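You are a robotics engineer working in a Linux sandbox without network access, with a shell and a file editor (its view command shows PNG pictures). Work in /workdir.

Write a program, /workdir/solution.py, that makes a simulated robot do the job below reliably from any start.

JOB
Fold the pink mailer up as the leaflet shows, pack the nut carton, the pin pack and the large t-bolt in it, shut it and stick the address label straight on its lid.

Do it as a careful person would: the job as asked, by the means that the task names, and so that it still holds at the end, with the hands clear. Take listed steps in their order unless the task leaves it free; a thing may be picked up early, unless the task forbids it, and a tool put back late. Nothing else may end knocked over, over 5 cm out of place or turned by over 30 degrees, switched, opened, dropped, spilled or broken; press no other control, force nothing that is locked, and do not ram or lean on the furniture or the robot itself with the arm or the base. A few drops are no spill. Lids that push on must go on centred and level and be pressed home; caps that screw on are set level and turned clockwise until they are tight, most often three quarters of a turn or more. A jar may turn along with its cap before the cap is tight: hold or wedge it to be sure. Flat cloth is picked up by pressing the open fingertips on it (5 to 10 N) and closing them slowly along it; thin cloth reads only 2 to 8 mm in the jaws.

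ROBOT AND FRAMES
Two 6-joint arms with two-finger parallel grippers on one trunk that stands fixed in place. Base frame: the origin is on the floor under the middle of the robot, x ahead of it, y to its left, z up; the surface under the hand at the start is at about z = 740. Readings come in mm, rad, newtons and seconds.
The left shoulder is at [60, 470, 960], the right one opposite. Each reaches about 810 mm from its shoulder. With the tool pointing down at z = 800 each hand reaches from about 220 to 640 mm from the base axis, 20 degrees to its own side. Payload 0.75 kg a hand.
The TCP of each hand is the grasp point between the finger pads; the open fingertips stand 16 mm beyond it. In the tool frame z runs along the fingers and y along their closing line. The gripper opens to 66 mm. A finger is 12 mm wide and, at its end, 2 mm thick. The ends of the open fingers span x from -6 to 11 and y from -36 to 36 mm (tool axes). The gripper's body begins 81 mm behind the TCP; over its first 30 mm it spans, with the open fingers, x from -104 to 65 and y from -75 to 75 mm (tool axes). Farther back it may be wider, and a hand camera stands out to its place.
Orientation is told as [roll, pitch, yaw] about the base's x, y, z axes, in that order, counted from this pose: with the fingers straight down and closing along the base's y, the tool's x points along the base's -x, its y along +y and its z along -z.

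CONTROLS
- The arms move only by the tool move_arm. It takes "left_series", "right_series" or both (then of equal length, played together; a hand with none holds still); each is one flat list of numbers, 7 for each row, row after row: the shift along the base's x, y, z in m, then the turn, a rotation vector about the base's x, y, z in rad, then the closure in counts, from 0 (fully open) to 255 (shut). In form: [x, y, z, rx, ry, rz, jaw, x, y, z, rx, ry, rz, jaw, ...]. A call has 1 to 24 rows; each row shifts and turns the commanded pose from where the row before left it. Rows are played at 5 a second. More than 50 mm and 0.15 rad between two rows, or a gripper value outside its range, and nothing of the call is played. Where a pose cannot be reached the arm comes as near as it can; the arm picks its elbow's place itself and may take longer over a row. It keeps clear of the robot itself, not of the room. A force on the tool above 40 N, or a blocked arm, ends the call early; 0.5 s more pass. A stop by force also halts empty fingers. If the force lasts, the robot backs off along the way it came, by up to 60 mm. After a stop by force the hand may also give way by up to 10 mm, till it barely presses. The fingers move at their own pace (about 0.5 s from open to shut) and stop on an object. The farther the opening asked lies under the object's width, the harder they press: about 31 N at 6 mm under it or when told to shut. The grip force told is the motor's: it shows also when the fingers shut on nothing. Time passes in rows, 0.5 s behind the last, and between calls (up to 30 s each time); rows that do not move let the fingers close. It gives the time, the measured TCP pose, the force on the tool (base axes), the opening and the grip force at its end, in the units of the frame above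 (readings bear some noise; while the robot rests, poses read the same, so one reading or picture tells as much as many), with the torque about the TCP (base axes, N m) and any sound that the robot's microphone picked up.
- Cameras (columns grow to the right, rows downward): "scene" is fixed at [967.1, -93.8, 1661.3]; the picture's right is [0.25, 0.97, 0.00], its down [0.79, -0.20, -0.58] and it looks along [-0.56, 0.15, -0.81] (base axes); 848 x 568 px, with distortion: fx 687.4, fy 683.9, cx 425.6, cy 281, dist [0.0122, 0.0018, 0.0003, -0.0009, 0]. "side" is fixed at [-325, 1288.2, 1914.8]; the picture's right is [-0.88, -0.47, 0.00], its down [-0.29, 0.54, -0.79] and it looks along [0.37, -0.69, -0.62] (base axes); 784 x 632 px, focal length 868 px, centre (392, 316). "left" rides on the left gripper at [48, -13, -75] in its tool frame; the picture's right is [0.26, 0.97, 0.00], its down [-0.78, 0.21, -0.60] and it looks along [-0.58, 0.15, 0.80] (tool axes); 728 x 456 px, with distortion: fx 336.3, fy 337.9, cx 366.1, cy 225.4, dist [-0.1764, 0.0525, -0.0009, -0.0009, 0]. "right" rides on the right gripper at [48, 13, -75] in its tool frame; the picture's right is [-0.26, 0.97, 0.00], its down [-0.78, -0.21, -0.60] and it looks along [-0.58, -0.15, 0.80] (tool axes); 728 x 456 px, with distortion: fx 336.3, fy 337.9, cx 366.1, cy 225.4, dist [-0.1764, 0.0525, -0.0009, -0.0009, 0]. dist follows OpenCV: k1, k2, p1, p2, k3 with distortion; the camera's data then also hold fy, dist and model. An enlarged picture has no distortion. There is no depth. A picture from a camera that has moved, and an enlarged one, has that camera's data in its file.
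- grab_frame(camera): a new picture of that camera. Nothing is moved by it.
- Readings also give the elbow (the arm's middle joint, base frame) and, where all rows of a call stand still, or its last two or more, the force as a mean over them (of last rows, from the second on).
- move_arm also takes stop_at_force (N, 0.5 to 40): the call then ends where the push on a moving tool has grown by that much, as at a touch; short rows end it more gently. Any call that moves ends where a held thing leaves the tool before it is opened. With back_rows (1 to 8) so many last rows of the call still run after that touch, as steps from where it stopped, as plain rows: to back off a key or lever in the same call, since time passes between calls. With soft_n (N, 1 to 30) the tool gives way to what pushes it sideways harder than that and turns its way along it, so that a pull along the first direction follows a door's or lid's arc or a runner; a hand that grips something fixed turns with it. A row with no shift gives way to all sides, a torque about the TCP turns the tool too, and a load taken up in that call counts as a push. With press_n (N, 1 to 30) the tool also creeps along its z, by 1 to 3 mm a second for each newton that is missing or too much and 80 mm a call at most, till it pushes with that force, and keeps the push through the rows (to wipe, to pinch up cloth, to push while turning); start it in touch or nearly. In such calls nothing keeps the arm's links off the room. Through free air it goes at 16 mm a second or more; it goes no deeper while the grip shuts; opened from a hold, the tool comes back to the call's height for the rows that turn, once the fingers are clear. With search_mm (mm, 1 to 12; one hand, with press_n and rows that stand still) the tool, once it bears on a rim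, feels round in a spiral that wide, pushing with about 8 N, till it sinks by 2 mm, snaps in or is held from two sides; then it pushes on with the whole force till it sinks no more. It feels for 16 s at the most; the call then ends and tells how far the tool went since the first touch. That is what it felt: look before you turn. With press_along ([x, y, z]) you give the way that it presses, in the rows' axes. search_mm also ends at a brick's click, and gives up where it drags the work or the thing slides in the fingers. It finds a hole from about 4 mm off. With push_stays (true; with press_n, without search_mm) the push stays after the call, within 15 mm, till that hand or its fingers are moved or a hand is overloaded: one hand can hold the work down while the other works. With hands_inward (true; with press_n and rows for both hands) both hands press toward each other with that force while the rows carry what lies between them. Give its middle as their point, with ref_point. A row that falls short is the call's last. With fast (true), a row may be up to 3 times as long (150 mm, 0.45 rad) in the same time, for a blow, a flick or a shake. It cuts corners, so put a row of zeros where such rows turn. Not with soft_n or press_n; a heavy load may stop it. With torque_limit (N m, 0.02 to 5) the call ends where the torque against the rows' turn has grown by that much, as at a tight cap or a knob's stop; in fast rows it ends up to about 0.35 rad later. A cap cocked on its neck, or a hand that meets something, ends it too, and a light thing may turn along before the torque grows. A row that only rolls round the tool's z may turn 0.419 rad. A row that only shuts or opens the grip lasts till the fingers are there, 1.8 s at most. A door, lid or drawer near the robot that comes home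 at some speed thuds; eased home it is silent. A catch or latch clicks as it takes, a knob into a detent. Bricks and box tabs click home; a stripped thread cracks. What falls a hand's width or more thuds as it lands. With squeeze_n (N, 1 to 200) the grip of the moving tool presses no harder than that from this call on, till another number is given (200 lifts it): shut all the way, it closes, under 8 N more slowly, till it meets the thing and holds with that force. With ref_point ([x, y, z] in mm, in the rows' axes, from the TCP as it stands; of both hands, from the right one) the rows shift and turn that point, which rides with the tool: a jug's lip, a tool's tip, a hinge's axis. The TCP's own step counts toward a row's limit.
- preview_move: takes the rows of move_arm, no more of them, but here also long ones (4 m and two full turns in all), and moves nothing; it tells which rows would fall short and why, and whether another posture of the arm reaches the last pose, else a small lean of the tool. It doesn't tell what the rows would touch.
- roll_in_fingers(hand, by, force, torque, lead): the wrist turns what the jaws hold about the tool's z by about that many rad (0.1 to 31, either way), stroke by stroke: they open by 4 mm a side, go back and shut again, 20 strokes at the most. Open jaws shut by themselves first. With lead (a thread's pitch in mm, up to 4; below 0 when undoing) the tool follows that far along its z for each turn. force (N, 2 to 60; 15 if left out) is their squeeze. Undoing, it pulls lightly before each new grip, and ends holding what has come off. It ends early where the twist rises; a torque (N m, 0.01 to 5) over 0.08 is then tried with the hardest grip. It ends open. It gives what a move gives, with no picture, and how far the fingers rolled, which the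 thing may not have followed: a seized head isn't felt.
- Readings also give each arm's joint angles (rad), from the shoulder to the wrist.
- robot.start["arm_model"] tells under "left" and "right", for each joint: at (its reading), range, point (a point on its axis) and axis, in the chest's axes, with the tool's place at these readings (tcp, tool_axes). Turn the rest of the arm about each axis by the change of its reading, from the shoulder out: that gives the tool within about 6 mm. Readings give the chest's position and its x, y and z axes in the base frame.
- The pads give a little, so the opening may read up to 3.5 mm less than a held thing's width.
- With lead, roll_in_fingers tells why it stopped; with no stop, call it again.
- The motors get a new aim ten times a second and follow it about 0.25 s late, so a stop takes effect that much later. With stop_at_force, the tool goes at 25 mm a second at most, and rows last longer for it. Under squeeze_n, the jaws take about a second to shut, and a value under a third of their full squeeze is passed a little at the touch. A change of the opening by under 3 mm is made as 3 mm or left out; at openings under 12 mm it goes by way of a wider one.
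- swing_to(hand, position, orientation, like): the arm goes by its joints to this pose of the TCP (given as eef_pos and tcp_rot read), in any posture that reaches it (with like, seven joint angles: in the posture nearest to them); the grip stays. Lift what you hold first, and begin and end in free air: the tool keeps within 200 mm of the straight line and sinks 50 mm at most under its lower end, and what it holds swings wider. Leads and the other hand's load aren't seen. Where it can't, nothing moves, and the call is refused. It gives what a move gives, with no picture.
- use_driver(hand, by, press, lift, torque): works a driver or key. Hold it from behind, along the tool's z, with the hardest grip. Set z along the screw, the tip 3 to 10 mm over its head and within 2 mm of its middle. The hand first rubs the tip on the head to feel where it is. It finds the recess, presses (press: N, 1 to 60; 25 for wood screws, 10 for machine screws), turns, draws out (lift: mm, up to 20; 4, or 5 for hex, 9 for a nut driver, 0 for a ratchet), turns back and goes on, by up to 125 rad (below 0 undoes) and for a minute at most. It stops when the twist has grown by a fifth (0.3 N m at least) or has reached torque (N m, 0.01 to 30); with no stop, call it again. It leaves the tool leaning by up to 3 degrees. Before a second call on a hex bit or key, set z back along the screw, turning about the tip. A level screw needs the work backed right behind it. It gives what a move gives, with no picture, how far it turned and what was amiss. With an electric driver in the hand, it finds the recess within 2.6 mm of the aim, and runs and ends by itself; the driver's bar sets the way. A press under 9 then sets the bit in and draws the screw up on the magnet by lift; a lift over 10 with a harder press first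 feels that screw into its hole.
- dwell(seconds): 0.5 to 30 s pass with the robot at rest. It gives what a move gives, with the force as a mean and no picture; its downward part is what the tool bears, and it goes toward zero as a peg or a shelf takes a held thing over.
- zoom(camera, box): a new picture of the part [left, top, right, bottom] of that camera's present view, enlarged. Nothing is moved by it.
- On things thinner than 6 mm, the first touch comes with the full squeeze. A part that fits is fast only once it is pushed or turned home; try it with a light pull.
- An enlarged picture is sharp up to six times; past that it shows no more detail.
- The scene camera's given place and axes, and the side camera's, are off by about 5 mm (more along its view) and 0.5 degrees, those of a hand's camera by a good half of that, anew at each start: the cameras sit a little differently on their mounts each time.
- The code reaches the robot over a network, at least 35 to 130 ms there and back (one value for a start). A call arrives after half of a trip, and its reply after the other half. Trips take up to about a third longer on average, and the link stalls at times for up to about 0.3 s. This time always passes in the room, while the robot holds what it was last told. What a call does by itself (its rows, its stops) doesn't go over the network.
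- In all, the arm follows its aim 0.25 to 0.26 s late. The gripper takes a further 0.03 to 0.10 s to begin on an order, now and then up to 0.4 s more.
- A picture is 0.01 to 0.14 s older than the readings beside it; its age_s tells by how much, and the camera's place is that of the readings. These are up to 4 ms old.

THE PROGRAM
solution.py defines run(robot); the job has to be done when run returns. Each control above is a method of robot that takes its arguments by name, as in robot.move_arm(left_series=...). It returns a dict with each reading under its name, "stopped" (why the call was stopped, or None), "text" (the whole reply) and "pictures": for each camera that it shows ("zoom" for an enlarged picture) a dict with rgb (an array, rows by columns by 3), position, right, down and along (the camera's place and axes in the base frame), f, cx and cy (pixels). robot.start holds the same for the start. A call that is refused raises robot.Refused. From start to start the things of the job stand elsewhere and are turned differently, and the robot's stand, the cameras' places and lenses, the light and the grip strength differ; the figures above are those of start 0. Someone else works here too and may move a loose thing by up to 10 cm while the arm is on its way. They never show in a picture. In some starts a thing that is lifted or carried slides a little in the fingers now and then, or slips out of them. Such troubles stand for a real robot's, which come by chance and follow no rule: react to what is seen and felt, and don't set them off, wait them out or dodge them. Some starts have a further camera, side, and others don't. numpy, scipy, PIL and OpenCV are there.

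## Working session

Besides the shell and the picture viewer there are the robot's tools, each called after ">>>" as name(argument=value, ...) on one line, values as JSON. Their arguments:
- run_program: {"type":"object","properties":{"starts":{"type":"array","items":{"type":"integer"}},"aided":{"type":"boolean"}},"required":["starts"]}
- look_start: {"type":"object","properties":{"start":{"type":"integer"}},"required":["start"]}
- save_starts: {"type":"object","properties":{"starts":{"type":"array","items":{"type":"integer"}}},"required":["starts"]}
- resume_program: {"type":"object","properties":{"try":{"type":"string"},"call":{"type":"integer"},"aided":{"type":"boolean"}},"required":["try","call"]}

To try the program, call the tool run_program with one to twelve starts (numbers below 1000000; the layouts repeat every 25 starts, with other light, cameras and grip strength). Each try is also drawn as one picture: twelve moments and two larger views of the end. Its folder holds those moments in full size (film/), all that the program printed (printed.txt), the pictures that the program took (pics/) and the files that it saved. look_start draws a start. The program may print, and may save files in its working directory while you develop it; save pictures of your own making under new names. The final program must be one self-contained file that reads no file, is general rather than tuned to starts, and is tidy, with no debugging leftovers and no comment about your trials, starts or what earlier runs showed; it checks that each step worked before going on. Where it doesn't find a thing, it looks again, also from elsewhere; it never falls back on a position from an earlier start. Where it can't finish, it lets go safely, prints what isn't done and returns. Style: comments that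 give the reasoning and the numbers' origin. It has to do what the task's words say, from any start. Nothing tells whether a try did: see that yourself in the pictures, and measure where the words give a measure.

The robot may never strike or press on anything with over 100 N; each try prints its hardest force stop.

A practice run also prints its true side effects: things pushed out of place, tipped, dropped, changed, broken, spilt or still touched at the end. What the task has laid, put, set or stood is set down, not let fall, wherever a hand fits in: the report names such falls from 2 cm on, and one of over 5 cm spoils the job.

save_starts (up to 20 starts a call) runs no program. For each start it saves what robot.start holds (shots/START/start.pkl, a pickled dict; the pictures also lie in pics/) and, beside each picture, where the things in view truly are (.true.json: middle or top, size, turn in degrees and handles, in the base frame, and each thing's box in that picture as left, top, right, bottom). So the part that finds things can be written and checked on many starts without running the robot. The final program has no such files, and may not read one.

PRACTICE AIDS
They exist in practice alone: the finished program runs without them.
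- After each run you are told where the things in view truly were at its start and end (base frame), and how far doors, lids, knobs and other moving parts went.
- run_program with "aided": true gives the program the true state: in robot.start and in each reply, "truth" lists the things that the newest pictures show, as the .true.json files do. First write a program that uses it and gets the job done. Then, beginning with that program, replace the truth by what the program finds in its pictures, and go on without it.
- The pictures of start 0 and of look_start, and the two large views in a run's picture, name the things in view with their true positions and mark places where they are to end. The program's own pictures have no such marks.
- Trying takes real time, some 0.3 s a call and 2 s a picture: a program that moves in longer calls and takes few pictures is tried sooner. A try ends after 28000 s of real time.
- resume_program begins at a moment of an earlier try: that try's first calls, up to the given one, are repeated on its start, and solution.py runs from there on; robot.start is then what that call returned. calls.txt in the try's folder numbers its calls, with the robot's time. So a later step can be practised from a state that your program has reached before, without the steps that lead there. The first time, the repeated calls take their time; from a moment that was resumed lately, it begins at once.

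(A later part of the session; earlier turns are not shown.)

```bash
cd /workdir; cat src/e_view.py; cat src/g_pack.py
```

```text
# ---------------------------------------------------------------------------------------------
# Looking round.
# ---------------------------------------------------------------------------------------------
def arm_axes(hand, point, lean, swing=0.0, roll=0.0):
    """Tool axes told from the upright plane through the shoulder and a point."""
    d = point - shoulder(hand)
    return about_z(np.arctan2(d[1], d[0])) @ about_x(swing) @ about_y(-lean) @ DOWN_TOOL @ about_z(roll)


def reach_toward(arm, tip, axes):
    """Joint angles for a pose, or for the nearest one on the way to the middle of the arm's reach."""
    middle = shoulder(arm.hand) + vec(270, -170 * SIDE[arm.hand], 30)
    for share in np.arange(0, 1.01, 0.04):
        q = arm.joints_for(tip + share * (middle - tip), axes)
        if is_easy(q):
            return q
    raise Trouble(f'the {arm.hand} hand does not get near {np.round(tip)}')


def set_lookouts(rig, frame):
    """Each hand waits 235 mm to its side of the mailer, where its camera sees it between the open fingers."""
    for hand, s in SIDE.items():
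        tip = vec(np.clip(frame.origin[0] - 30, 290, 360), frame.origin[1] + 235 * s, 950)
        yaw = np.clip(np.arctan2(235, frame.origin[0] + 10 - tip[0]), 1.35, 1.6)
        rig[hand].lookout = reach_toward(rig[hand], tip, about_z(-yaw * s) @ about_y(-0.42) @ DOWN_TOOL)


def look_down(rig, hand, point, distance, card=()):
    """Sets a hand's camera so that it has the point in the upper part of its picture, clear of the fingers."""
    def stroke(option):
        axes = arm_axes(hand, point, *option)
        # The camera sits at (42, 0, -91) from the fingertips, and sees freely 14 degrees off their line.
        return [Way(point - axes @ (vec(42, 0, -91) + distance * vec(-0.24, 0, 0.97)), axes, OPEN)]

    options = [(2 * (lean + 0.1) ** 2 + 2 * swing ** 2 + 0.3 * roll ** 2, (lean, swing, roll))
               for lean in np.arange(-0.2, 0.9, 0.15) for swing in (-0.3, 0, 0.3) for roll in (-0.7, 0, 0.7)]
    go_home(rig, other_hand(hand), card)
    plans = Stroke(rig, hand, options, stroke, card).best([posed_now(rig[other_hand(hand)])], 1, 6)
    for plan in plans:
        insist(rig, hand, lambda: travel(rig, hand, plan.poses[0].q, OPEN, card))
    return bool(plans)


# Tip (u, v, height) over the blank, then lean, swing and roll, for the left hand; mirrored for the right.
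# They turn each joint both ways, over the postures in which the folding is done.
CALIBRATION_POSES = [((-40, 130, 230), 0.1, 0, -0.6), ((-60, 110, 150), 0.45, 0.3, -0.9), ((-40, 40, 140), 0.35, -0.3, 0),
                     ((60, 100, 130), 0.1, 0.25, 0.7), ((20, 190, 130), 0.55, -0.1, 0.2), ((-30, 120, 210), -0.1, -0.2, -0.3)]


def view_from(rig, hand, points=None):
    """A new view from a hand, enlarged to hold just the points if any are given."""
    return View(rig.look(hand) if points is None else rig.look_at(hand, points))


def around(points, margin):
    """Points round the block that holds the given ones with a margin."""
    return block_rims(points.min(0) - (margin, margin, 0), points.max(0) + (margin, margin, 0), 30)


def find_blank(rig):
    """The rough frame of the flat blank, seen with the hands at several places if need be."""
    for y in (0, -120, 120):
        set_lookouts(rig, Frame(360, y, 0))
        for hand in sorted(SIDE, key=lambda h: -rig[h].tcp[1] * SIDE[h]):
            go_home(rig, hand)
        blank, share = rough_blank([rig.look(name) for name in ('scene', *SIDE)])
        if share > 0.6:
            return blank
    raise Trouble('the mailer is not to be seen')


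def calibrate(rig):
    """Finds the blank, and fits the errors of both arms to pictures of it. Gives the mailer and the views."""
    for _ in range(3):
        blank, taken = find_blank(rig), []
        set_lookouts(rig, blank)
        go_home(rig, 'right')
        for hand, s in SIDE.items():
            arm = rig[hand]
            for pose in CALIBRATION_POSES + [None]:
                q = arm.lookout
                if pose:
                    (u, v, z), lean, swing, roll = pose
                    tip = blank(u, v * s, z)
                    tip[0] = max(tip[0], 260)
                    q = reach_toward(arm, tip, arm_axes(hand, tip, lean, swing * s, roll * s))
                insist(rig, hand, lambda: travel(rig, hand, q, OPEN))
                told = Camera(rig.robot.grab_frame(camera=hand)['pictures'][hand])
                found = camera_from_blank(told, blank)
                if found:
                    taken.append((hand, (arm.q, arm.tcp, arm.tcp_axes), told, *found))
        if min(sum(each[0] == hand for each in taken) for hand in SIDE) < 5:
            continue
        blank, misfit = fit_arms(rig, taken, blank)
        for arm in rig.arms.values():
            arm.goal = Way(*arm.pose(), OPEN)
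        # Pictures that do not agree mean that the blank was moved between them.
        if np.percentile(misfit, 80) < 12:
            set_lookouts(rig, blank)
            return Mailer(blank), [View(rig[hand].true_camera(told, state)) for hand, state, told, *_ in taken]
    raise Trouble('the pictures of the mailer do not agree')


def insist(rig, hand, move):
    """Makes a move through free air, and makes it again from higher up if it is stopped."""
    for _ in range(3 * rig.real):
        try:
            return move()
        except Trouble as trouble:
            print(trouble)
            withdraw(rig, [hand])
    move()


def survey(rig, mailer, loose, hands=SIDE, twice=True):
    """Takes the hands to their lookouts and gives the mailer as they see it; see fit_mailer."""
    # A right fit has a share of about 0.9. A poor one is tried again with wider pictures; as glare can
    # spoil any fit, less is asked of each further one.
    for attempt, wanted in enumerate((0.75, 0.7, 0.65, 0.55, 0.45)):
        for hand in hands:
            insist(rig, hand, lambda: go_home(rig, hand, mailer.cloud()))
        if not rig.real:
            return mailer
        states = [mailer] + [mailer.bent({name: a}) for name, angles in loose.items() for a in angles]
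        corners = np.vstack([state.point(*each) for state in states for each in zip(PANELS, CORNERS)])
        points = around(corners, 15 + 100 * attempt)
        cameras = [rig.look_at(hand, points) for hand in hands]
        if len(hands) == 1 and twice:
            # One view leaves the distance in doubt, so the hand goes round to the front for a second.
            hand, spin = hands[0], about_z(0.75 * SIDE[hands[0]])
            tip, axes = rig[hand].pose(rig[hand].lookout)
            tip = mailer.frame.origin + spin @ (tip - mailer.frame.origin) + 30 * UP
            travel(rig, hand, reach_toward(rig[hand], np.maximum(tip, (215, -999, 0)), spin @ axes), card=mailer.cloud())
            cameras.append(rig.look_at(hand, points))
        seen, shares = fit_either_way(cameras, mailer, loose, lost=attempt > 0)
        shift, mailer = np.linalg.norm(seen.frame.origin - mailer.frame.origin), seen
        # A mailer that has shifted far may be cut off in the enlarged pictures, so they are taken again.
        if shift < 20 and shares.mean() > wanted and shares.min() > wanted - 0.2:
            rig.seen = seen
            return seen
        set_lookouts(rig, seen.frame)
    raise Trouble('the mailer does not look as it should')


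# Places that the cameras are aimed at to search the table, each hand's own side first.
SEARCH_AIMS = [(350, 290), (620, 130), (260, 250), (480, 330), (330, 30)]


def support(rig, mailer, point):
    """The level on which an item at this point lies."""
    board = rig.room.frames.get(BOARD)
    if board and (np.abs(board.local(point)[:2]) < (60, 95)).all():
        return TABLE + 12
    return TABLE + CARD * in_box(mailer, point)


def in_box(mailer, point):
    """Tells whether a point lies over the floor of the box, which is 103 by 160 mm inside."""
    return (np.abs(mailer.frame.local(point)[:2]) < (50, 78)).all()


def stands_alone(thing, views, frame):
    """Tells whether a thing's colours end where the thing does, as those of a rail or the floor do not."""
    size = np.ptp(thing.rims, axis=0)[:2] + 4
    beside = [Frame(*frame(*by * size, 0)[:2], frame.yaw, frame.origin[2]) for by in ((1, 0), (-1, 0), (0, 1), (0, -1))]
    here, *others = (sum(view.match(thing, each)[0] for view in views) for each in (frame, *beside))
    return sorted(others)[-2] < 0.3 * here


def spot(rig, mailer, thing, views, near=None):
    """The frame of a thing on the table, within 150 mm of `near` if that is given, or None."""
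    # It lies within the arms' reach, and away from the leaflet, which has pictures in the same colours.
    on_table = cv2.dilate(rig.room.table, np.ones((21, 21))) > 0
    allowed = (np.abs(CELLS[..., 0] - 410) < 230) & on_table & (rig.room.gaps[1] > 25)
    if near:
        allowed &= np.linalg.norm(CELLS - near(thing.middle)[:2], axis=2) < 150
    frame = search(thing, views, near.origin[2] if near else TABLE, allowed)
    if thing in ITEMS:
        frame.origin[2] = support(rig, mailer, frame.origin)
    frame, share = refine(thing, views, frame)
    return frame if share > (0.4 if near else 0.25) and stands_alone(thing, views, frame) else None


def spot_in_box(rig, mailer, item):
    """The frame of an item in the box, or None. Only what is seen through the box's mouth counts."""
    mouth, floor = (mailer.frame(block_corners((-u, -v, z), (u, v, z))) for u, v, z in ((52, 80, 58), (42, 70, 0)))
    for hand in SIDE:
        if look_down(rig, hand, mailer.frame(0, item.place / 2, 0), 270, mailer.cloud()):
            views = [View(rig.look_at(hand, np.vstack([mouth, floor])), mouth)]
            frame, share = refine(item, views, search(item, views, TABLE + CARD, footprint(floor) > 0))
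            if share > 0.2 and in_box(mailer, frame.origin):
                return frame


def locate(rig, mailer, thing, hand, views=None):
    """Looks closely at a thing where it was last seen. If it is not there, both hands search the table
    for it; their pictures are added to `views`."""
    card, views = mailer.cloud(), [] if views is None else views

    def confirm(guess):
        for each in (hand, other_hand(hand)) if guess else ():
            if look_down(rig, each, guess(thing.middle), 330 if thing is FEEDER else 420, card):
                return spot(rig, mailer, thing, [view_from(rig, each, around(guess(thing.rims), 45))], guess)

    def looks():
        last = rig.room.frames.get(thing)
        if last and not in_box(mailer, last.origin):
            yield confirm(last)
        if thing in ITEMS:
            yield spot_in_box(rig, mailer, thing)
        for each, (x, y) in ((each, aim) for each in (hand, other_hand(hand)) for aim in SEARCH_AIMS):
            if look_down(rig, each, vec(x, y * SIDE[each] - 90 * (each == 'right'), TABLE), 460, card):
                views.append(view_from(rig, each))
                yield confirm(spot(rig, mailer, thing, views[-1:]))
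        # An item that was felt in the fingers down to the box's floor, and is nowhere else, is in the box.
        if last and in_box(mailer, last.origin):
            yield last

    for frame in filter(None, looks()):
        rig.room = rig.room.having(thing, frame)
        return frame
    raise Trouble(f'the {thing.name} is not to be seen')


def look_round(rig, mailer, views):
    """Finds the board with its items, the label's feeder, the leaflet and the extent of the table."""
    for hand, things in (('left', [BOARD, *ITEMS]), ('right', [FEEDER])):
        locate(rig, mailer, things[0], hand, views)
        view = view_from(rig, hand, around(rig.room.frames[things[0]](things[0].rims), 45))
        views.append(view_from(rig, hand))
        for item in things[1:]:
            frame = spot(rig, mailer, item, [view], rig.room.frames[BOARD])
            rig.room = rig.room.having(item, frame) if frame else rig.room
        if look_down(rig, hand, vec(650, -75 + 125 * SIDE[hand], TABLE), 460):
            views.append(view_from(rig, hand))
        go_home(rig, hand)
    known = [mailer.point(*each) for each in zip(PANELS, CORNERS)]
    things = [frame(thing.rims) for thing, frame in rig.room.frames.items()]
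    table = footprint(np.vstack([on_cells(TABLE)[table_top(views) > 0], *known, *things]))
    known += [frame(around(thing.rims, 35)) for thing, frame in rig.room.frames.items()]
    rig.room = Room(rig.room.frames, find_clutter(views, known), table)


# ---------------------------------------------------------------------------------------------
# Packing and shutting.
# ---------------------------------------------------------------------------------------------
def seen_again(rig, hand, thing, frame):
    """The frame of a thing that should lie just under a hand. It may have been moved meanwhile."""
    if not rig.real:
        return frame
    seen, share = refine(thing, [view_from(rig, hand)], frame)
    rig.check(share > 0.25 and np.linalg.norm(seen.origin - frame.origin) < 9 and abs(seen.yaw - frame.yaw) < 0.2,
              f'the {thing.name} is not where it should be')
    return seen


def pack(rig, mailer, item):
    """Takes an item from where it lies into the box."""
    lies = lay = rig.room.frames.get(item)
    if rig.real:
        lies = locate(rig, mailer, item, 'left')
        # The board may have been moved with the item, and whether the item lies on it tells its height.
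        if lay and np.linalg.norm(lies.origin - lay.origin) > 20 and not in_box(mailer, lies.origin):
            locate(rig, mailer, BOARD, 'left')
            lies = locate(rig, mailer, item, 'left')
    if lies and not in_box(mailer, lies.origin):
        room = rig.room
        try:
            rig.room = room.without(item, BOARD)
            room = room.having(item, carry(rig, mailer, item, lies))
        finally:
            rig.room = room
        rig.check(not rig.real or spot_in_box(rig, mailer, item), f'the {item.name} is not in the box')
    rig.room = rig.room.without(item)


def carry(rig, mailer, item, lies):
    """The hand may be tilted across the item to take it, as the item then lines up with the pads. In the
    box the hand leans away from the nearer side wall."""
    def grip(frame, swing, tilt, opening):
        axes = axes_across(frame.way(0, np.cos(tilt), -np.sin(tilt)), *swing)
        height = 3 + 5.5 * abs(axes[2, 0]) + abs(np.sin(tilt)) * (item.waist + opening) / 2
        return Way(frame(item.balance, 0, height), axes, jaw_for(item.waist + opening))

    def goal(swing, spin):
        # A hand that is swung toward the front or the back wall sets the item down nearer the other.
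        spare = 46 - item.rims[:, 0].max()
        u = 2 + np.clip(30 * swing[0] * np.cos(spin), -spare, spare)
        return Frame(*mailer.frame(u, item.place, 0)[:2], mailer.frame.yaw + spin, TABLE + CARD)

    def ways(option, lies):
        swing, tilt, spin, lean = option
        return grip(lies, swing, tilt, 22), grip(goal(swing, spin), swing, lean * np.cos(spin), 6)

    def stroke(option):
        take, put = ways(option, lies)
        return [backed_off(take, 45), take, backed_off(take, 65), backed_off(put, 80), backed_off(put, 40), put]

    def check_grip():
        # Empty jaws read under 9 mm. Jaws that stand wider than the item have it askew.
        rig.check(9 < arm.opening < item.waist + 4, f'the {item.name} is not in the fingers')

    card = mailer.cloud()
    options = [(2 * cost + 5 * abs(tilt) + 3 * more, (swing, tilt, spin, more - item.place / 350))
               for cost, swing in swings(0.45, 0.15) for tilt in (0, -0.22, 0.22) for spin in (0, np.pi) for more in (0, 0.12)]
    hand, plan = best_hand(rig, SIDE, options, stroke, card, item.name)
    arm = rig[hand]
    go_home(rig, other_hand(hand), card)
    travel(rig, hand, plan.poses[0].q, plan.poses[0].way.jaw, card)
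    lies = seen_again(rig, hand, item, lies)
    take, put = ways(plan.option, lies)
    rig.move({hand: backed_off(take, 20)}, step=15, squeeze_n=item.squeeze)
    rig.settle([hand], 1.2, 2)
    rig.move({hand: [take] + [Way(jaw=SHUT)] * 8}, step=8, free=False)
    check_grip()
    arm.load = (lies(item.rims) - take.tip) @ take.axes
    rig.move({hand: [Way(take.tip + by * UP) for by in (10, 65)]}, step=14)
    check_grip()
    travel(rig, hand, plan.poses[3].q, card=card)
    rig.settle([hand], 1.5, 2)
    check_grip()
    rig.move({hand: Way(put.tip + 8 * UP)}, step=14)
    rig.settle([hand], 1.5, 1)
    rig.move({hand: Way(put.tip - 0.5 * UP)}, step=3, free=False)
    check_grip()
    rig.move({hand: [Way(jaw=put.jaw)] * 5}, free=False)
    arm.load = NO_LOAD
    rig.move({hand: backed_off(put, 80)}, step=14)
    return goal(plan.option[0], plan.option[2])


class LidPinch(Pinch):
    """Holds the upright lid from the side, across the crease of a wing."""
    force = 6

    def __init__(self, mailer, side):
        super().__init__(mailer, 'lid', [(u, 58 * SIDE[side]) for u in (172, 160)], 36, [side + ' wing', 'back'])
        self.outward = mailer.frame.way(0, SIDE[side], 0)

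    def options(self, hand):
        return [(0.15 * i + (abs(lean) - 1.1) ** 2, (spot, (lean, flip))) for i, spot in enumerate(self.spots)
                for lean in (-1.5, -1.3, -1.1, -0.9, 0.9, 1.1, 1.3, 1.5) for flip in (1, -1)]

    def stroke(self, hand, option):
        way = super().stroke(hand, option)[-1]
        return [Way(way.tip + by * self.outward, way.axes, way.jaw) for by in (85, 55, 25, 0)]

    def release(self, rig, hand):
        let_go(rig, hand, self.opening, 85 * self.outward)


def fold_on_lid(rig, hand, mailer, name, places, radius, hold, end, seconds):
    """Folds the flap or a wing of the upright lid. Both fingers start behind it; the front one takes
    it round, and the back one stays behind the lid to squeeze against. It is pushed `radius` from its
    crease up to the angle `end`, and held there for `seconds`."""
    _, point, out, _ = PANELS[name]
    axes = mailer.placing('lid')[0]
    outward, inward, start = axes @ vec(*out, 0), axes[:, 2], min(mailer.angles[name], 0)

    def ways(option):
        place, swing, flip = option
        origin = mailer.point('lid', flat(place))
        tool = tool_axes(-turn(swing * inward) @ outward, flip * inward)

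        def way(angle, clear=0.0):
            ray, back = (outward * np.cos(rad(a)) + inward * np.sin(rad(a)) for a in (angle, angle - 90))
            # Pushed too near its crease, the panel would not yield before the lid does.
            reach = radius + np.interp(angle, (20, 60), (3, 0))
            tip = origin + reach * ray + (np.interp(angle, (60, 120), (2.5, CARD / 2)) + clear) * back
            opening = max((tip - origin) @ inward, 0) + np.interp(angle, (90, 130, 175), (20, 4, CARD / 2))
            return Way(tip - inward * opening / 2, tool, jaw_for(opening))

        near, left = way(start, 10), way(0.5 * end, 12)
        enter = [Way(near.tip + 45 * outward, tool, near.jaw), near]
        leave = [way(a, 2) for a in np.linspace(end, 0.6 * end, 4)] + [left, Way(left.tip + 40 * outward, tool, left.jaw)]
        return enter, [way(a) for a in np.linspace(start, end, 13)], leave

    def stroke(option):
        enter, fold, leave = ways(option)
        return [enter[0], *fold[::3], leave[-1]]

    options = [(0.15 * i + swing ** 2, (place, swing, flip)) for i, place in enumerate(places)
               for swing in np.arange(-0.8, 0.81, 0.2) for flip in (1, -1)]
    enter, fold, leave = ways(with_holder(rig, [hand], mailer, name, options, stroke, hold, (0, 90), ['lid'])[1])
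    rig.move({hand: enter[1]}, step=15, squeeze_n=15)
    rig.settle([hand], 2, 1)
    rig.move({hand: fold + [Way()] * int(2 + 5 * seconds)}, step=12, free=False)
    rig.move({hand: leave}, step=16, free=False)
    hold.release(rig, other_hand(hand))


def on_lid(mailer, angle, reach, v):
    """A point on the outside of the lid. A push on the lid leans the back wall in by a degree."""
    return mailer.bent({'back': 91, 'lid': angle}).point('lid', (111.5 + reach, v, 0))


def lid_options():
    """Options (cost, (v, swing)) for a hand that pushes on the lid near its middle line."""
    return [(abs(v) / 40 + 2 * cost, (v, swing)) for v in (-15, 0, 15) for cost, swing in swings(0.6)]


def lower_lid(rig, mailer):
    """Pushes the lid down so far that it stays half shut, with its wings in the box."""
    def ways(option):
        v, swing = option
        axes = axes_across(mailer.frame.way(1, 0, 0), *swing)
        # Sliding down the lid, the fingers also press the box on the table, which keeps it in place.
        return [finger_way(on_lid(mailer, a, np.interp(a, (0, 45), (90, 68)), v) + mailer.frame.way(3, 0, 0), axes, 0, 0)
                for a in np.linspace(mailer.angles['lid'] - 8, 74, 10)]

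    def stroke(option):
        way = ways(option)
        return [backed_off(way[0], 50), *way[::3], backed_off(way[-1], 80)]

    hand, plan = best_hand(rig, SIDE, lid_options(), stroke, (), 'lid')
    way = ways(plan.option)
    go_home(rig, other_hand(hand), mailer.cloud())
    travel(rig, hand, plan.poses[0].q, SHUT, mailer.cloud())
    rig.move({hand: way[0]}, step=15)
    rig.move({hand: way[1:] + [Way()] * 20}, step=10, free=False)
    rig.move({hand: backed_off(way[-1], 80)}, step=15)
    # The box cannot be slid from here on, so there has to be room for shutting it, too.
    if not rig.real:
        shut_lid(rig, mailer.bent({'lid': 42}))


class Backstop:
    """Shut fingertips behind the back wall, which keep the box from sliding away."""
    touched = ['back', 'lid']

    def __init__(self, mailer):
        self.mailer = mailer

    def options(self, hand):
        return [(abs(v) / 100 + (lean - 0.6) ** 2 + (back - 0.3) ** 2, (v, lean, back, roll)) for v in (0, 15)
                for lean in (0.4, 0.7, 1.0) for back in (-0.1, 0.1, 0.3) for roll in np.arange(4) * np.pi / 2]

    def stroke(self, hand, option):
        v, lean, back, roll = option
        s, frame = SIDE[hand], self.mailer.frame
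        body = frame.way(np.sin(back), s * np.cos(back) * np.sin(lean), np.cos(back) * np.cos(lean))
        axes = tool_axes(-body, frame.way(1, 0, 0)) @ about_z(roll)
        way = Way(frame(68, s * v, 49), axes, SHUT)
        # It is the flank of the fingers that meets the wall's upper edge.
        way.tip -= frame.way(hand_gap(way, frame([(53.5, s * (v + by), 58) for by in range(0, 70, 3)])), 0, 0)
        return [Way(way.tip + frame.way(*by), axes, SHUT) for by in ((15, 0, 45), (12, 0, 0), (0, 0, 0))]

    def take(self, rig, hand, way):
        rig.move({hand: Way(way.tip + self.mailer.frame.way(7, 0, 0))}, step=15)
        rig.settle([hand], 1.5, 1)
        rig.move({hand: way}, step=4, rest=1)

    def release(self, rig, hand):
        rig.move({hand: [Way(rig[hand].goal.tip + self.mailer.frame.way(15, 0, up)) for up in (0, 45)]}, step=15)


def shut_lid(rig, mailer):
    """The back finger lowers the lid while the front one bends the flap in till it is past the front wall."""
    lid = mailer.angles['lid']

    def ways(option):
        v, (sideways, flip) = option

        def pressing(angle, reach, tilt, opening, push):
            closing = mailer.frame.way(np.cos(rad(tilt)), 0, np.sin(rad(tilt)))
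            return finger_way(on_lid(mailer, angle, reach, v), axes_across(closing, sideways, flip), flip, opening,
                              push=-push * UP)

        def tucking(angle, bend, reach, radius, inward, down):
            bent = mailer.bent({'back': 91, 'lid': angle, 'flap': bend})
            return pair_way(on_lid(mailer, angle, reach, v), bent.point('flap', (215.5 + radius, v, 0)), sideways, flip,
                            push=inward * bent.placing('flap')[0][:, 2] - down * UP)

        high = min(lid + 2, 50)
        # Angles of lid and flap, the fingers' distances from their creases, and the pushes in and down (N).
        # The hand gives way under the flap's spring, so the flap is asked well beyond a right angle.
        tuck = [tucking(*at) for at in ((lid, 48, 80, 35, 0, 0), (high, 85, 76, 38, 1.5, 0), (high, 105, 73, 38, 2.7, 0),
                                        (high + 4, 124, 70, 37, 3, 0.5), (60, 123, 70, 35, 3, 2), (68, 116, 69, 30, 2.5, 3),
                                        (74, 108, 70, 25, 2, 3))]
        # Angle of the lid, the finger's distance from its crease, the hand's tilt, the opening and the push.
        press = [pressing(*at) for at in ((75, 72, 15, 52, 2), (80, 79, 8, 66, 2), (85, 86, 3, 66, 1), (89, 90, 2, 66, 1),
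                                          (89, 90, 2, 66, 8))]
        # A lid stays as low as 70 degrees only with its flap in the box. It then only needs pressing home.
        return [pressing(lid - 4, 90, 3, 66, 0)] if lid > 70 else tuck, press[2 * (lid > 70):]

    def stroke(option):
        tuck, press = ways(option)
        return [backed_off(tuck[0], 45), *tuck[::3], press[-1], backed_off(press[-1], 40)]

    hold = Backstop(mailer)
    hand, option = with_holder(rig, SIDE, mailer, 'lid', lid_options(), stroke, hold, (lid, 90), list(PANELS)[1:])
    tuck, press = ways(option)
    rig.move({hand: backed_off(tuck[0], 8)}, step=15, squeeze_n=8)
    rig.settle([hand], 1.5, 2)
    rig.move({hand: tuck}, step=10, free=False)
    rig.move({hand: press}, step=8, free=False)
    # The lid stays shut once its crease has set.
    rig.wait(5)
    rig.move({hand: backed_off(press[-2], 40)}, step=8)
    hold.release(rig, other_hand(hand))
```

```bash
cd /workdir; cat src/b_rig.py; cat st.py; cat build.sh; cat ed.py
```

```text
# ---------------------------------------------------------------------------------------------
# The arms. All poses from here on are true poses of the point between the fingertips.
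# ---------------------------------------------------------------------------------------------
class Trouble(Exception):
    """A step cannot be done or did not work."""


# Friction leaves each joint this far (rad) behind its aim; measured by moving it to and fro.
PLAY = vec(4, 13, 11, 2, 4, 4) / 1000
# The joints' give under a load (N mm per rad); measured by pressing on the table. The force readings are
# mostly friction, so a push is made by aiming as far beyond the contact as the joints give.
STIFFNESS = vec(82, 235, 275, 50, 125, 12) * 1000
OPEN, SHUT = 0, 255
NO_LOAD = np.zeros((0, 3))


def jaw_for(opening):
    """The jaw order for an opening: 0 is 66 mm and 255 is shut."""
    return float(np.clip(255 * (1 - opening / 66), 0, 255))


class Way:
    """A waypoint: fingertip place, tool axes, jaw order, and the force and the torque about that
    place (N mm) that the hand is to exert."""

    def __init__(self, tip=None, axes=None, jaw=None, push=(0, 0, 0), twist=(0, 0, 0)):
        self.tip, self.axes, self.jaw = tip, axes, jaw
        self.push, self.twist = vec(*push), vec(*twist)


class Arm:
    """One arm. Its calibration is `offsets` of the joints, a `shift` of the shoulder and the error of the
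    camera's `mount`. `aim` is the joint angles that the motors aim at, `goal` the last waypoint asked for,
    `lookout` where the hand waits and watches, and `load` the points of what it carries, in its own axes.
    `refused` are the postures beyond which the robot would not go; later plans keep away from them."""

    def __init__(self, hand, reply):
        self.hand = hand
        self.offsets, self.shift, self.mount = np.zeros(6), np.zeros(3), np.zeros(6)
        self.play, self.eye, self.load, self.refused = PLAY.copy(), None, NO_LOAD, []
        self.read(reply)
        self.aim = self.q.copy()
        self.drag = np.zeros(6)
        self.goal = Way(*self.pose(), OPEN)
        self.lookout = self.end = self.q

    def read(self, reply):
        hand = self.hand
        self.tcp = np.array(reply[hand + '_eef_pos'], float)
        self.tcp_axes = Rotation.from_euler('xyz', reply[hand + '_tcp_rot']).as_matrix() @ DOWN_TOOL
        self.q = np.delete(np.array(reply[hand + '_joint angles'], float), 2)
        self.opening = reply[hand + '_opening']
        self.force = np.array(reply.get(hand + '_mean force', reply[hand + '_contact_force']), float)
        self.torque = np.array(reply[hand + '_torque'], float)

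    def pose(self, q=None):
        """The true place between the fingertips and the true tool axes, now or at the joint readings q."""
        tcp, axes = forward(self.hand, (self.q if q is None else q) + self.offsets)
        return tcp + self.shift + axes @ TIP, axes

    def joints_for(self, tip, axes, near=None):
        q = inverse(self.hand, tip - self.shift - axes @ TIP, axes, near)
        return None if q is None else q - self.offsets

    def true_camera(self, camera, state=None):
        """A picture of this hand with the calibrated place of its camera; state is the readings at its time."""
        q, tcp, tcp_axes = state or (self.q, self.tcp, self.tcp_axes)
        tip, axes = self.pose(q)
        seat = tcp_axes.T @ (camera.place - tcp) - TIP + self.mount[:3]
        picture = dict(camera.picture, fingers=finger_solids(Way(tip, axes, jaw_for(self.opening))))
        return Camera(picture, tip + axes @ seat, axes @ turn(self.mount[3:]) @ tcp_axes.T @ camera.axes)

    def rows(self, ways):
        """Rows of move_arm that lead through the waypoints, one each."""
        rows, at = [], self.q.copy()
        # An arm that has come to rest beyond a limit has to get back from there.
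        low, high = np.minimum(JOINT_MIN, at - 0.03), np.maximum(JOINT_MAX, at + 0.03)
        for way in ways:
            q = self.joints_for(way.tip, way.axes, at)
            if q is None or (q < low).any() or (q > high).any():
                raise Trouble(f'the {self.hand} hand does not reach {np.round(way.tip)}')
            # Friction acts against the way that each joint went last.
            self.drag = np.clip(self.drag + (q - at) / 0.002, -1, 1)
            at = q
            wrench = np.r_[way.push, way.twist + cross(way.axes @ TIP, way.push)]
            load = jacobian(self.hand, q).T @ wrench / STIFFNESS
            aim = q + self.drag * self.play + load
            (p0, a0), (p1, a1) = forward(self.hand, self.aim), forward(self.hand, aim)
            rows.append(np.r_[(p1 - p0) / 1000, turn_of(a1 @ a0.T), way.jaw])
            self.aim, self.end = aim, q
        return np.array(rows)

    def stop(self):
        """After a stop the robot aims at where it is."""
        self.aim, self.drag, self.goal = self.q.copy(), np.zeros(6), Way(*self.pose(), self.goal.jaw)

    def learn_aim(self):
        """The aim cannot be read and drifts, but in free air it lies the play ahead of a joint that has moved."""
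        seen = self.q + self.drag * self.play
        self.aim += 0.6 * (np.abs(self.drag) > 0.99) * (seen - self.aim)


def between(a, b, t):
    """The waypoint a share t of the way from a to b."""
    return Way(a.tip + (b.tip - a.tip) * t, turn(turn_of(b.axes @ a.axes.T) * t) @ a.axes, b.jaw,
               a.push + (b.push - a.push) * t, a.twist + (b.twist - a.twist) * t)


class Rig:
    """The robot with its two arms, what is known of the room, and the mailer as it was last `seen`."""

    real = True

    def __init__(self, robot):
        self.robot = robot
        self.arms = {hand: Arm(hand, robot.start) for hand in SIDE}
        self.room, self.seen, self.clicks, self.cost, self.limit = Room({}), None, 0, 0.0, HOPELESS

    def __getitem__(self, hand):
        return self.arms[hand]

    def take(self, reply):
        """Reads a reply, and counts the clicks that were heard."""
        for arm in self.arms.values():
            arm.read(reply)
        self.clicks += sum(line.count('click') for line in reply['text'].splitlines() if line.startswith('heard'))
        return reply

    def move(self, paths, step=25.0, free=True, rest=0, **options):
        """Leads each hand through its waypoints, the hands in step, by `step` mm a row, and then rests for
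        `rest` rows. What a waypoint leaves out stays as it is. free: the hands end out of touch."""
        paths = {h: list(p) if isinstance(p, (list, tuple)) else [p] for h, p in paths.items()}
        dense = {h: [] for h in paths}
        last = {h: self[h].goal for h in paths}
        for i in range(max(map(len, paths.values()))):
            ends, count = {}, 1
            for h, path in paths.items():
                a, b = last[h], path[min(i, len(path) - 1)]
                ends[h] = b = Way(a.tip if b.tip is None else np.asarray(b.tip, float),
                                  a.axes if b.axes is None else b.axes, a.jaw if b.jaw is None else b.jaw,
                                  b.push, b.twist)
                count = max(count, np.linalg.norm(b.tip - a.tip) / step,
                            np.linalg.norm(turn_of(b.axes @ a.axes.T)) / min(0.135, step / 120))
            count = int(np.ceil(count - 1e-6))
            for h in paths:
                dense[h] += [between(last[h], ends[h], (k + 1) / count) for k in range(count)]
            last = ends
        dense = {h: ways + ways[-1:] * rest for h, ways in dense.items()}
        while dense:
            done = self.play({h: self[h].rows(ways) for h, ways in dense.items()}, options)
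            dense = {h: ways[done:] for h, ways in dense.items() if ways[done:]}
        for h in paths:
            self[h].goal = last[h]
            if free:
                self[h].learn_aim()

    def play(self, rows, options):
        """Plays the rows and tells how many of them are done."""
        # A row may hold 50 mm and 0.15 rad; the allowance for friction can push one over that.
        sizes = [np.linalg.norm(r[:, :6].reshape(-1, 2, 3), axis=2) / (0.049, 0.149) for r in rows.values()]
        parts = np.ceil(np.max(sizes, (0, 2))).clip(1).astype(int)
        for r in rows.values():
            r[:, :6] /= parts[:, None]
        rows, count = {h: r.repeat(parts, 0) for h, r in rows.items()}, parts.sum()
        for i in range(0, count, 24):
            series = {h + '_series': np.concatenate(r[i:i + 24]).tolist() for h, r in rows.items()}
            borne = {h: arm.force[2] for h, arm in self.arms.items()}
            reply = self.take(self.robot.move_arm(**series, **options))
            failure = reply['stopped'] or ('out of reach' in reply['text'] and 'a row fell short')
            if failure:
                for h in rows:
                    self[h].stop()
                    if h + ' hand out of reach' in reply['text']:
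                        self[h].refused.append(self[h].q)
                # A stop also takes the push off a hand that holds the mailer down. It is put back on.
                for h, arm in self.arms.items():
                    if reply['stopped'] and (goal := arm.goal).push.any() and arm.force[2] < borne[h] / 2:
                        arm.stop()
                        self.move({h: Way(push=goal.push, twist=goal.twist)}, free=False, rest=1)
                # The robot takes card that gives way between the fingers for a thing that is lost.
                lost = re.search(r'row (\d+).*held thing left', failure)
                if lost and not any(len(self[h].load) for h in rows):
                    return np.searchsorted(parts.cumsum(), i + int(lost[1]) - 1, 'right')
                raise Trouble(f'a move was stopped: {failure}')
        return len(parts)

    def wait(self, seconds):
        self.take(self.robot.dwell(seconds=seconds))

    def check(self, condition, complaint):
        if not condition:
            raise Trouble(complaint)

    def settle(self, hands, within=1.0, tries=3):
        """Aims again till the hands are within so many mm of their goals."""
        for _ in range(tries):
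            off = [h for h in hands if np.linalg.norm(self[h].pose()[0] - self[h].goal.tip) > within]
            if not off:
                return
            self.move({h: Way() for h in off}, rest=1)

    def look(self, name):
        """A new picture of the camera of that name."""
        camera = Camera(self.robot.grab_frame(camera=name)['pictures'][name])
        if name not in SIDE:
            return camera
        arm = self[name]
        arm.eye = camera.at(arm.tcp_axes.T @ (camera.place - arm.tcp), arm.tcp_axes.T @ camera.axes)
        return arm.true_camera(camera)

    def look_at(self, hand, points):
        """A picture from a hand that is enlarged to hold just the points."""
        arm = self[hand]
        if arm.eye is None:
            self.look(hand)
        camera = arm.true_camera(arm.eye.at(arm.tcp + arm.tcp_axes @ arm.eye.place, arm.tcp_axes @ arm.eye.axes))
        size = vec(*camera.rgb.shape[1::-1])
        pixels = camera.project(points[camera.shows(points, -150)]).clip(0, size)
        low, high = (pixels.min(0), pixels.max(0)) if len(pixels) else (0 * size, size)
        # Enlarged more than six times, a picture gets no sharper.
        extent = size * np.clip(((high - low + 16) / size).max(), 1 / 6, 1)
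        corner = np.clip((low + high - extent) / 2, 0, size - extent)
        box = [int(x) for x in np.r_[corner, corner + extent]]
        return arm.true_camera(Camera(self.robot.zoom(camera=hand, box=box)['pictures']['zoom']))


class Rehearsal(Rig):
    """A rig that only pretends to move, to find out whether a step can be done and at what cost."""
    real = False

    def __init__(self, rig, frame, limit):
        self.arms = {hand: copy.copy(arm) for hand, arm in rig.arms.items()}
        self.room, self.clicks, self.cost, self.limit = rig.room, 0, 0.0, limit
        set_lookouts(self, frame)
        for arm in self.arms.values():
            arm.q = arm.lookout
            arm.stop()

    def play(self, rows, options):
        for hand in rows:
            self[hand].q = self[hand].end
        self.clicks += 2
        return len(rows[hand])

    def settle(self, *arguments):
        pass

    wait = check = settle
"""load a saved state offline: rig,M=load('052_start1',164)"""
from feas import *
def load(tr,call):
    st=pickle.loads(pickle.load(open(sorted(glob.glob(f'/workdir/runs/{tr}*/states.pkl'),key=len)[0],'rb'))[call]); rig=Rig(Robot())
    for h,d in st['arms'].items():
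        for k,v in d.items():
            if k=='goal': w=Way(); w.__dict__.update(v); v=w
            setattr(rig[h],k,v)
    T={t.name:t for t in(BOARD,FEEDER,*ITEMS)}
    rig.room=Room({T[n]:Frame(*f) for n,f in st['frames'].items()},np.unpackbits(st['clutter']).reshape(CELLS.shape[:2]),np.unpackbits(st['table']).reshape(CELLS.shape[:2]) if 'table' in st else np.uint8(CELLS[...,0]>st['edge']))
    return rig,Mailer(Frame(*st['M'][0]),st['M'][1])
ALL=lambda:creasing_steps()+forming_steps()+packing_steps()+shutting_steps()
def why(rig,M,what,act=0,n=6,limit=60):
    _b=Stroke.best; N=[0]
    def best(s,others=(),count=1,lim=HOPELESS,**k):
        r=_b(s,others,count,k.get('limit',lim))
        if N[0]<n:
            N[0]+=1; lib.HOPELESS=limit; s.known={}; b=_b(s,others,2,limit); lib.HOPELESS=HOPELESS
            if not b: print(s.hand,'no reach',len(s.options))
            for c in b:
                P=c.poses; I=lambda x:np.array(x).astype(int)
                print(s.hand,'pair' if others else 'solo',np.round(np.hstack(c.option),2).tolist(),'%.1f'%c.cost,'q4 %.2f q2 %.2f q3 %.1f q5 %.2f'%(min(p.q[4] for p in P),min(p.q[2] for p in P),max(abs(p.q[3]) for p in P),max(abs(p.q[5]) for p in P)),'tab',int(min(p.points[36:,2].min() for p in P)-TABLE),'room',I([p.gap_to(rig.room.points) for p in P]).min(),'card',I([p.gap_to(s.card) for p in P]).min(),'arm',I([min([p.gap_to_arm(x) for x in others] or [50]) for p in P]).min(),'bel',int(min(believed_gap(s.hand,p.q) for p in P)))
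        return r
    Stroke.best=best; r=Rehearsal(rig,M.frame,HOPELESS)
    try: [s for s in ALL() if s.what==what][0].acts[act](r,M); print('cost',r.cost)
    except Trouble as e:
        import traceback; print(e,[f.name+':%d'%f.lineno for f in traceback.extract_tb(e.__traceback__)][1:])
    Stroke.best=_b
#!/bin/bash
# build.sh 'python code setting DEV' [TRY CALL]
cd /workdir; cat src/[a-y]_*.py src/z_dev.py > solution.py
if [ -n "$3" ]; then python3 -c "
import base64,sys,pickle,glob,zlib
S=pickle.load(open(sorted(glob.glob('runs/$2*/states.pkl'),key=len)[0],'rb'))
if $3 not in S: print('have',sorted(S),file=sys.stderr)
print('import base64,zlib\nSTATE=pickle.loads(zlib.decompress(base64.b64decode(%r)))'%base64.b64encode(zlib.compress(S[$3])))" >> solution.py
else echo "STATE=None" >> solution.py; fi
echo "$1" >> solution.py; python3 -m py_compile solution.py; python3 -m pyflakes solution.py 2>/dev/null | grep -i "undefined"
def edit(p,*pairs):
    p='/workdir/src/'+p; s=open(p).read()
    for a,b in pairs:
        assert s.count(a)==1,(p,a,s.count(a)); s=s.replace(a,b)
    open(p,'w').write(s)
def between(p,a,b,new):
    """replace from a up to (not including) b; b None = to the end"""
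    p='/workdir/src/'+p; s=open(p).read(); i=s.index(a); j=len(s) if b is None else s.index(b,i)
    open(p,'w').write(s[:i]+new+s[j:])
```

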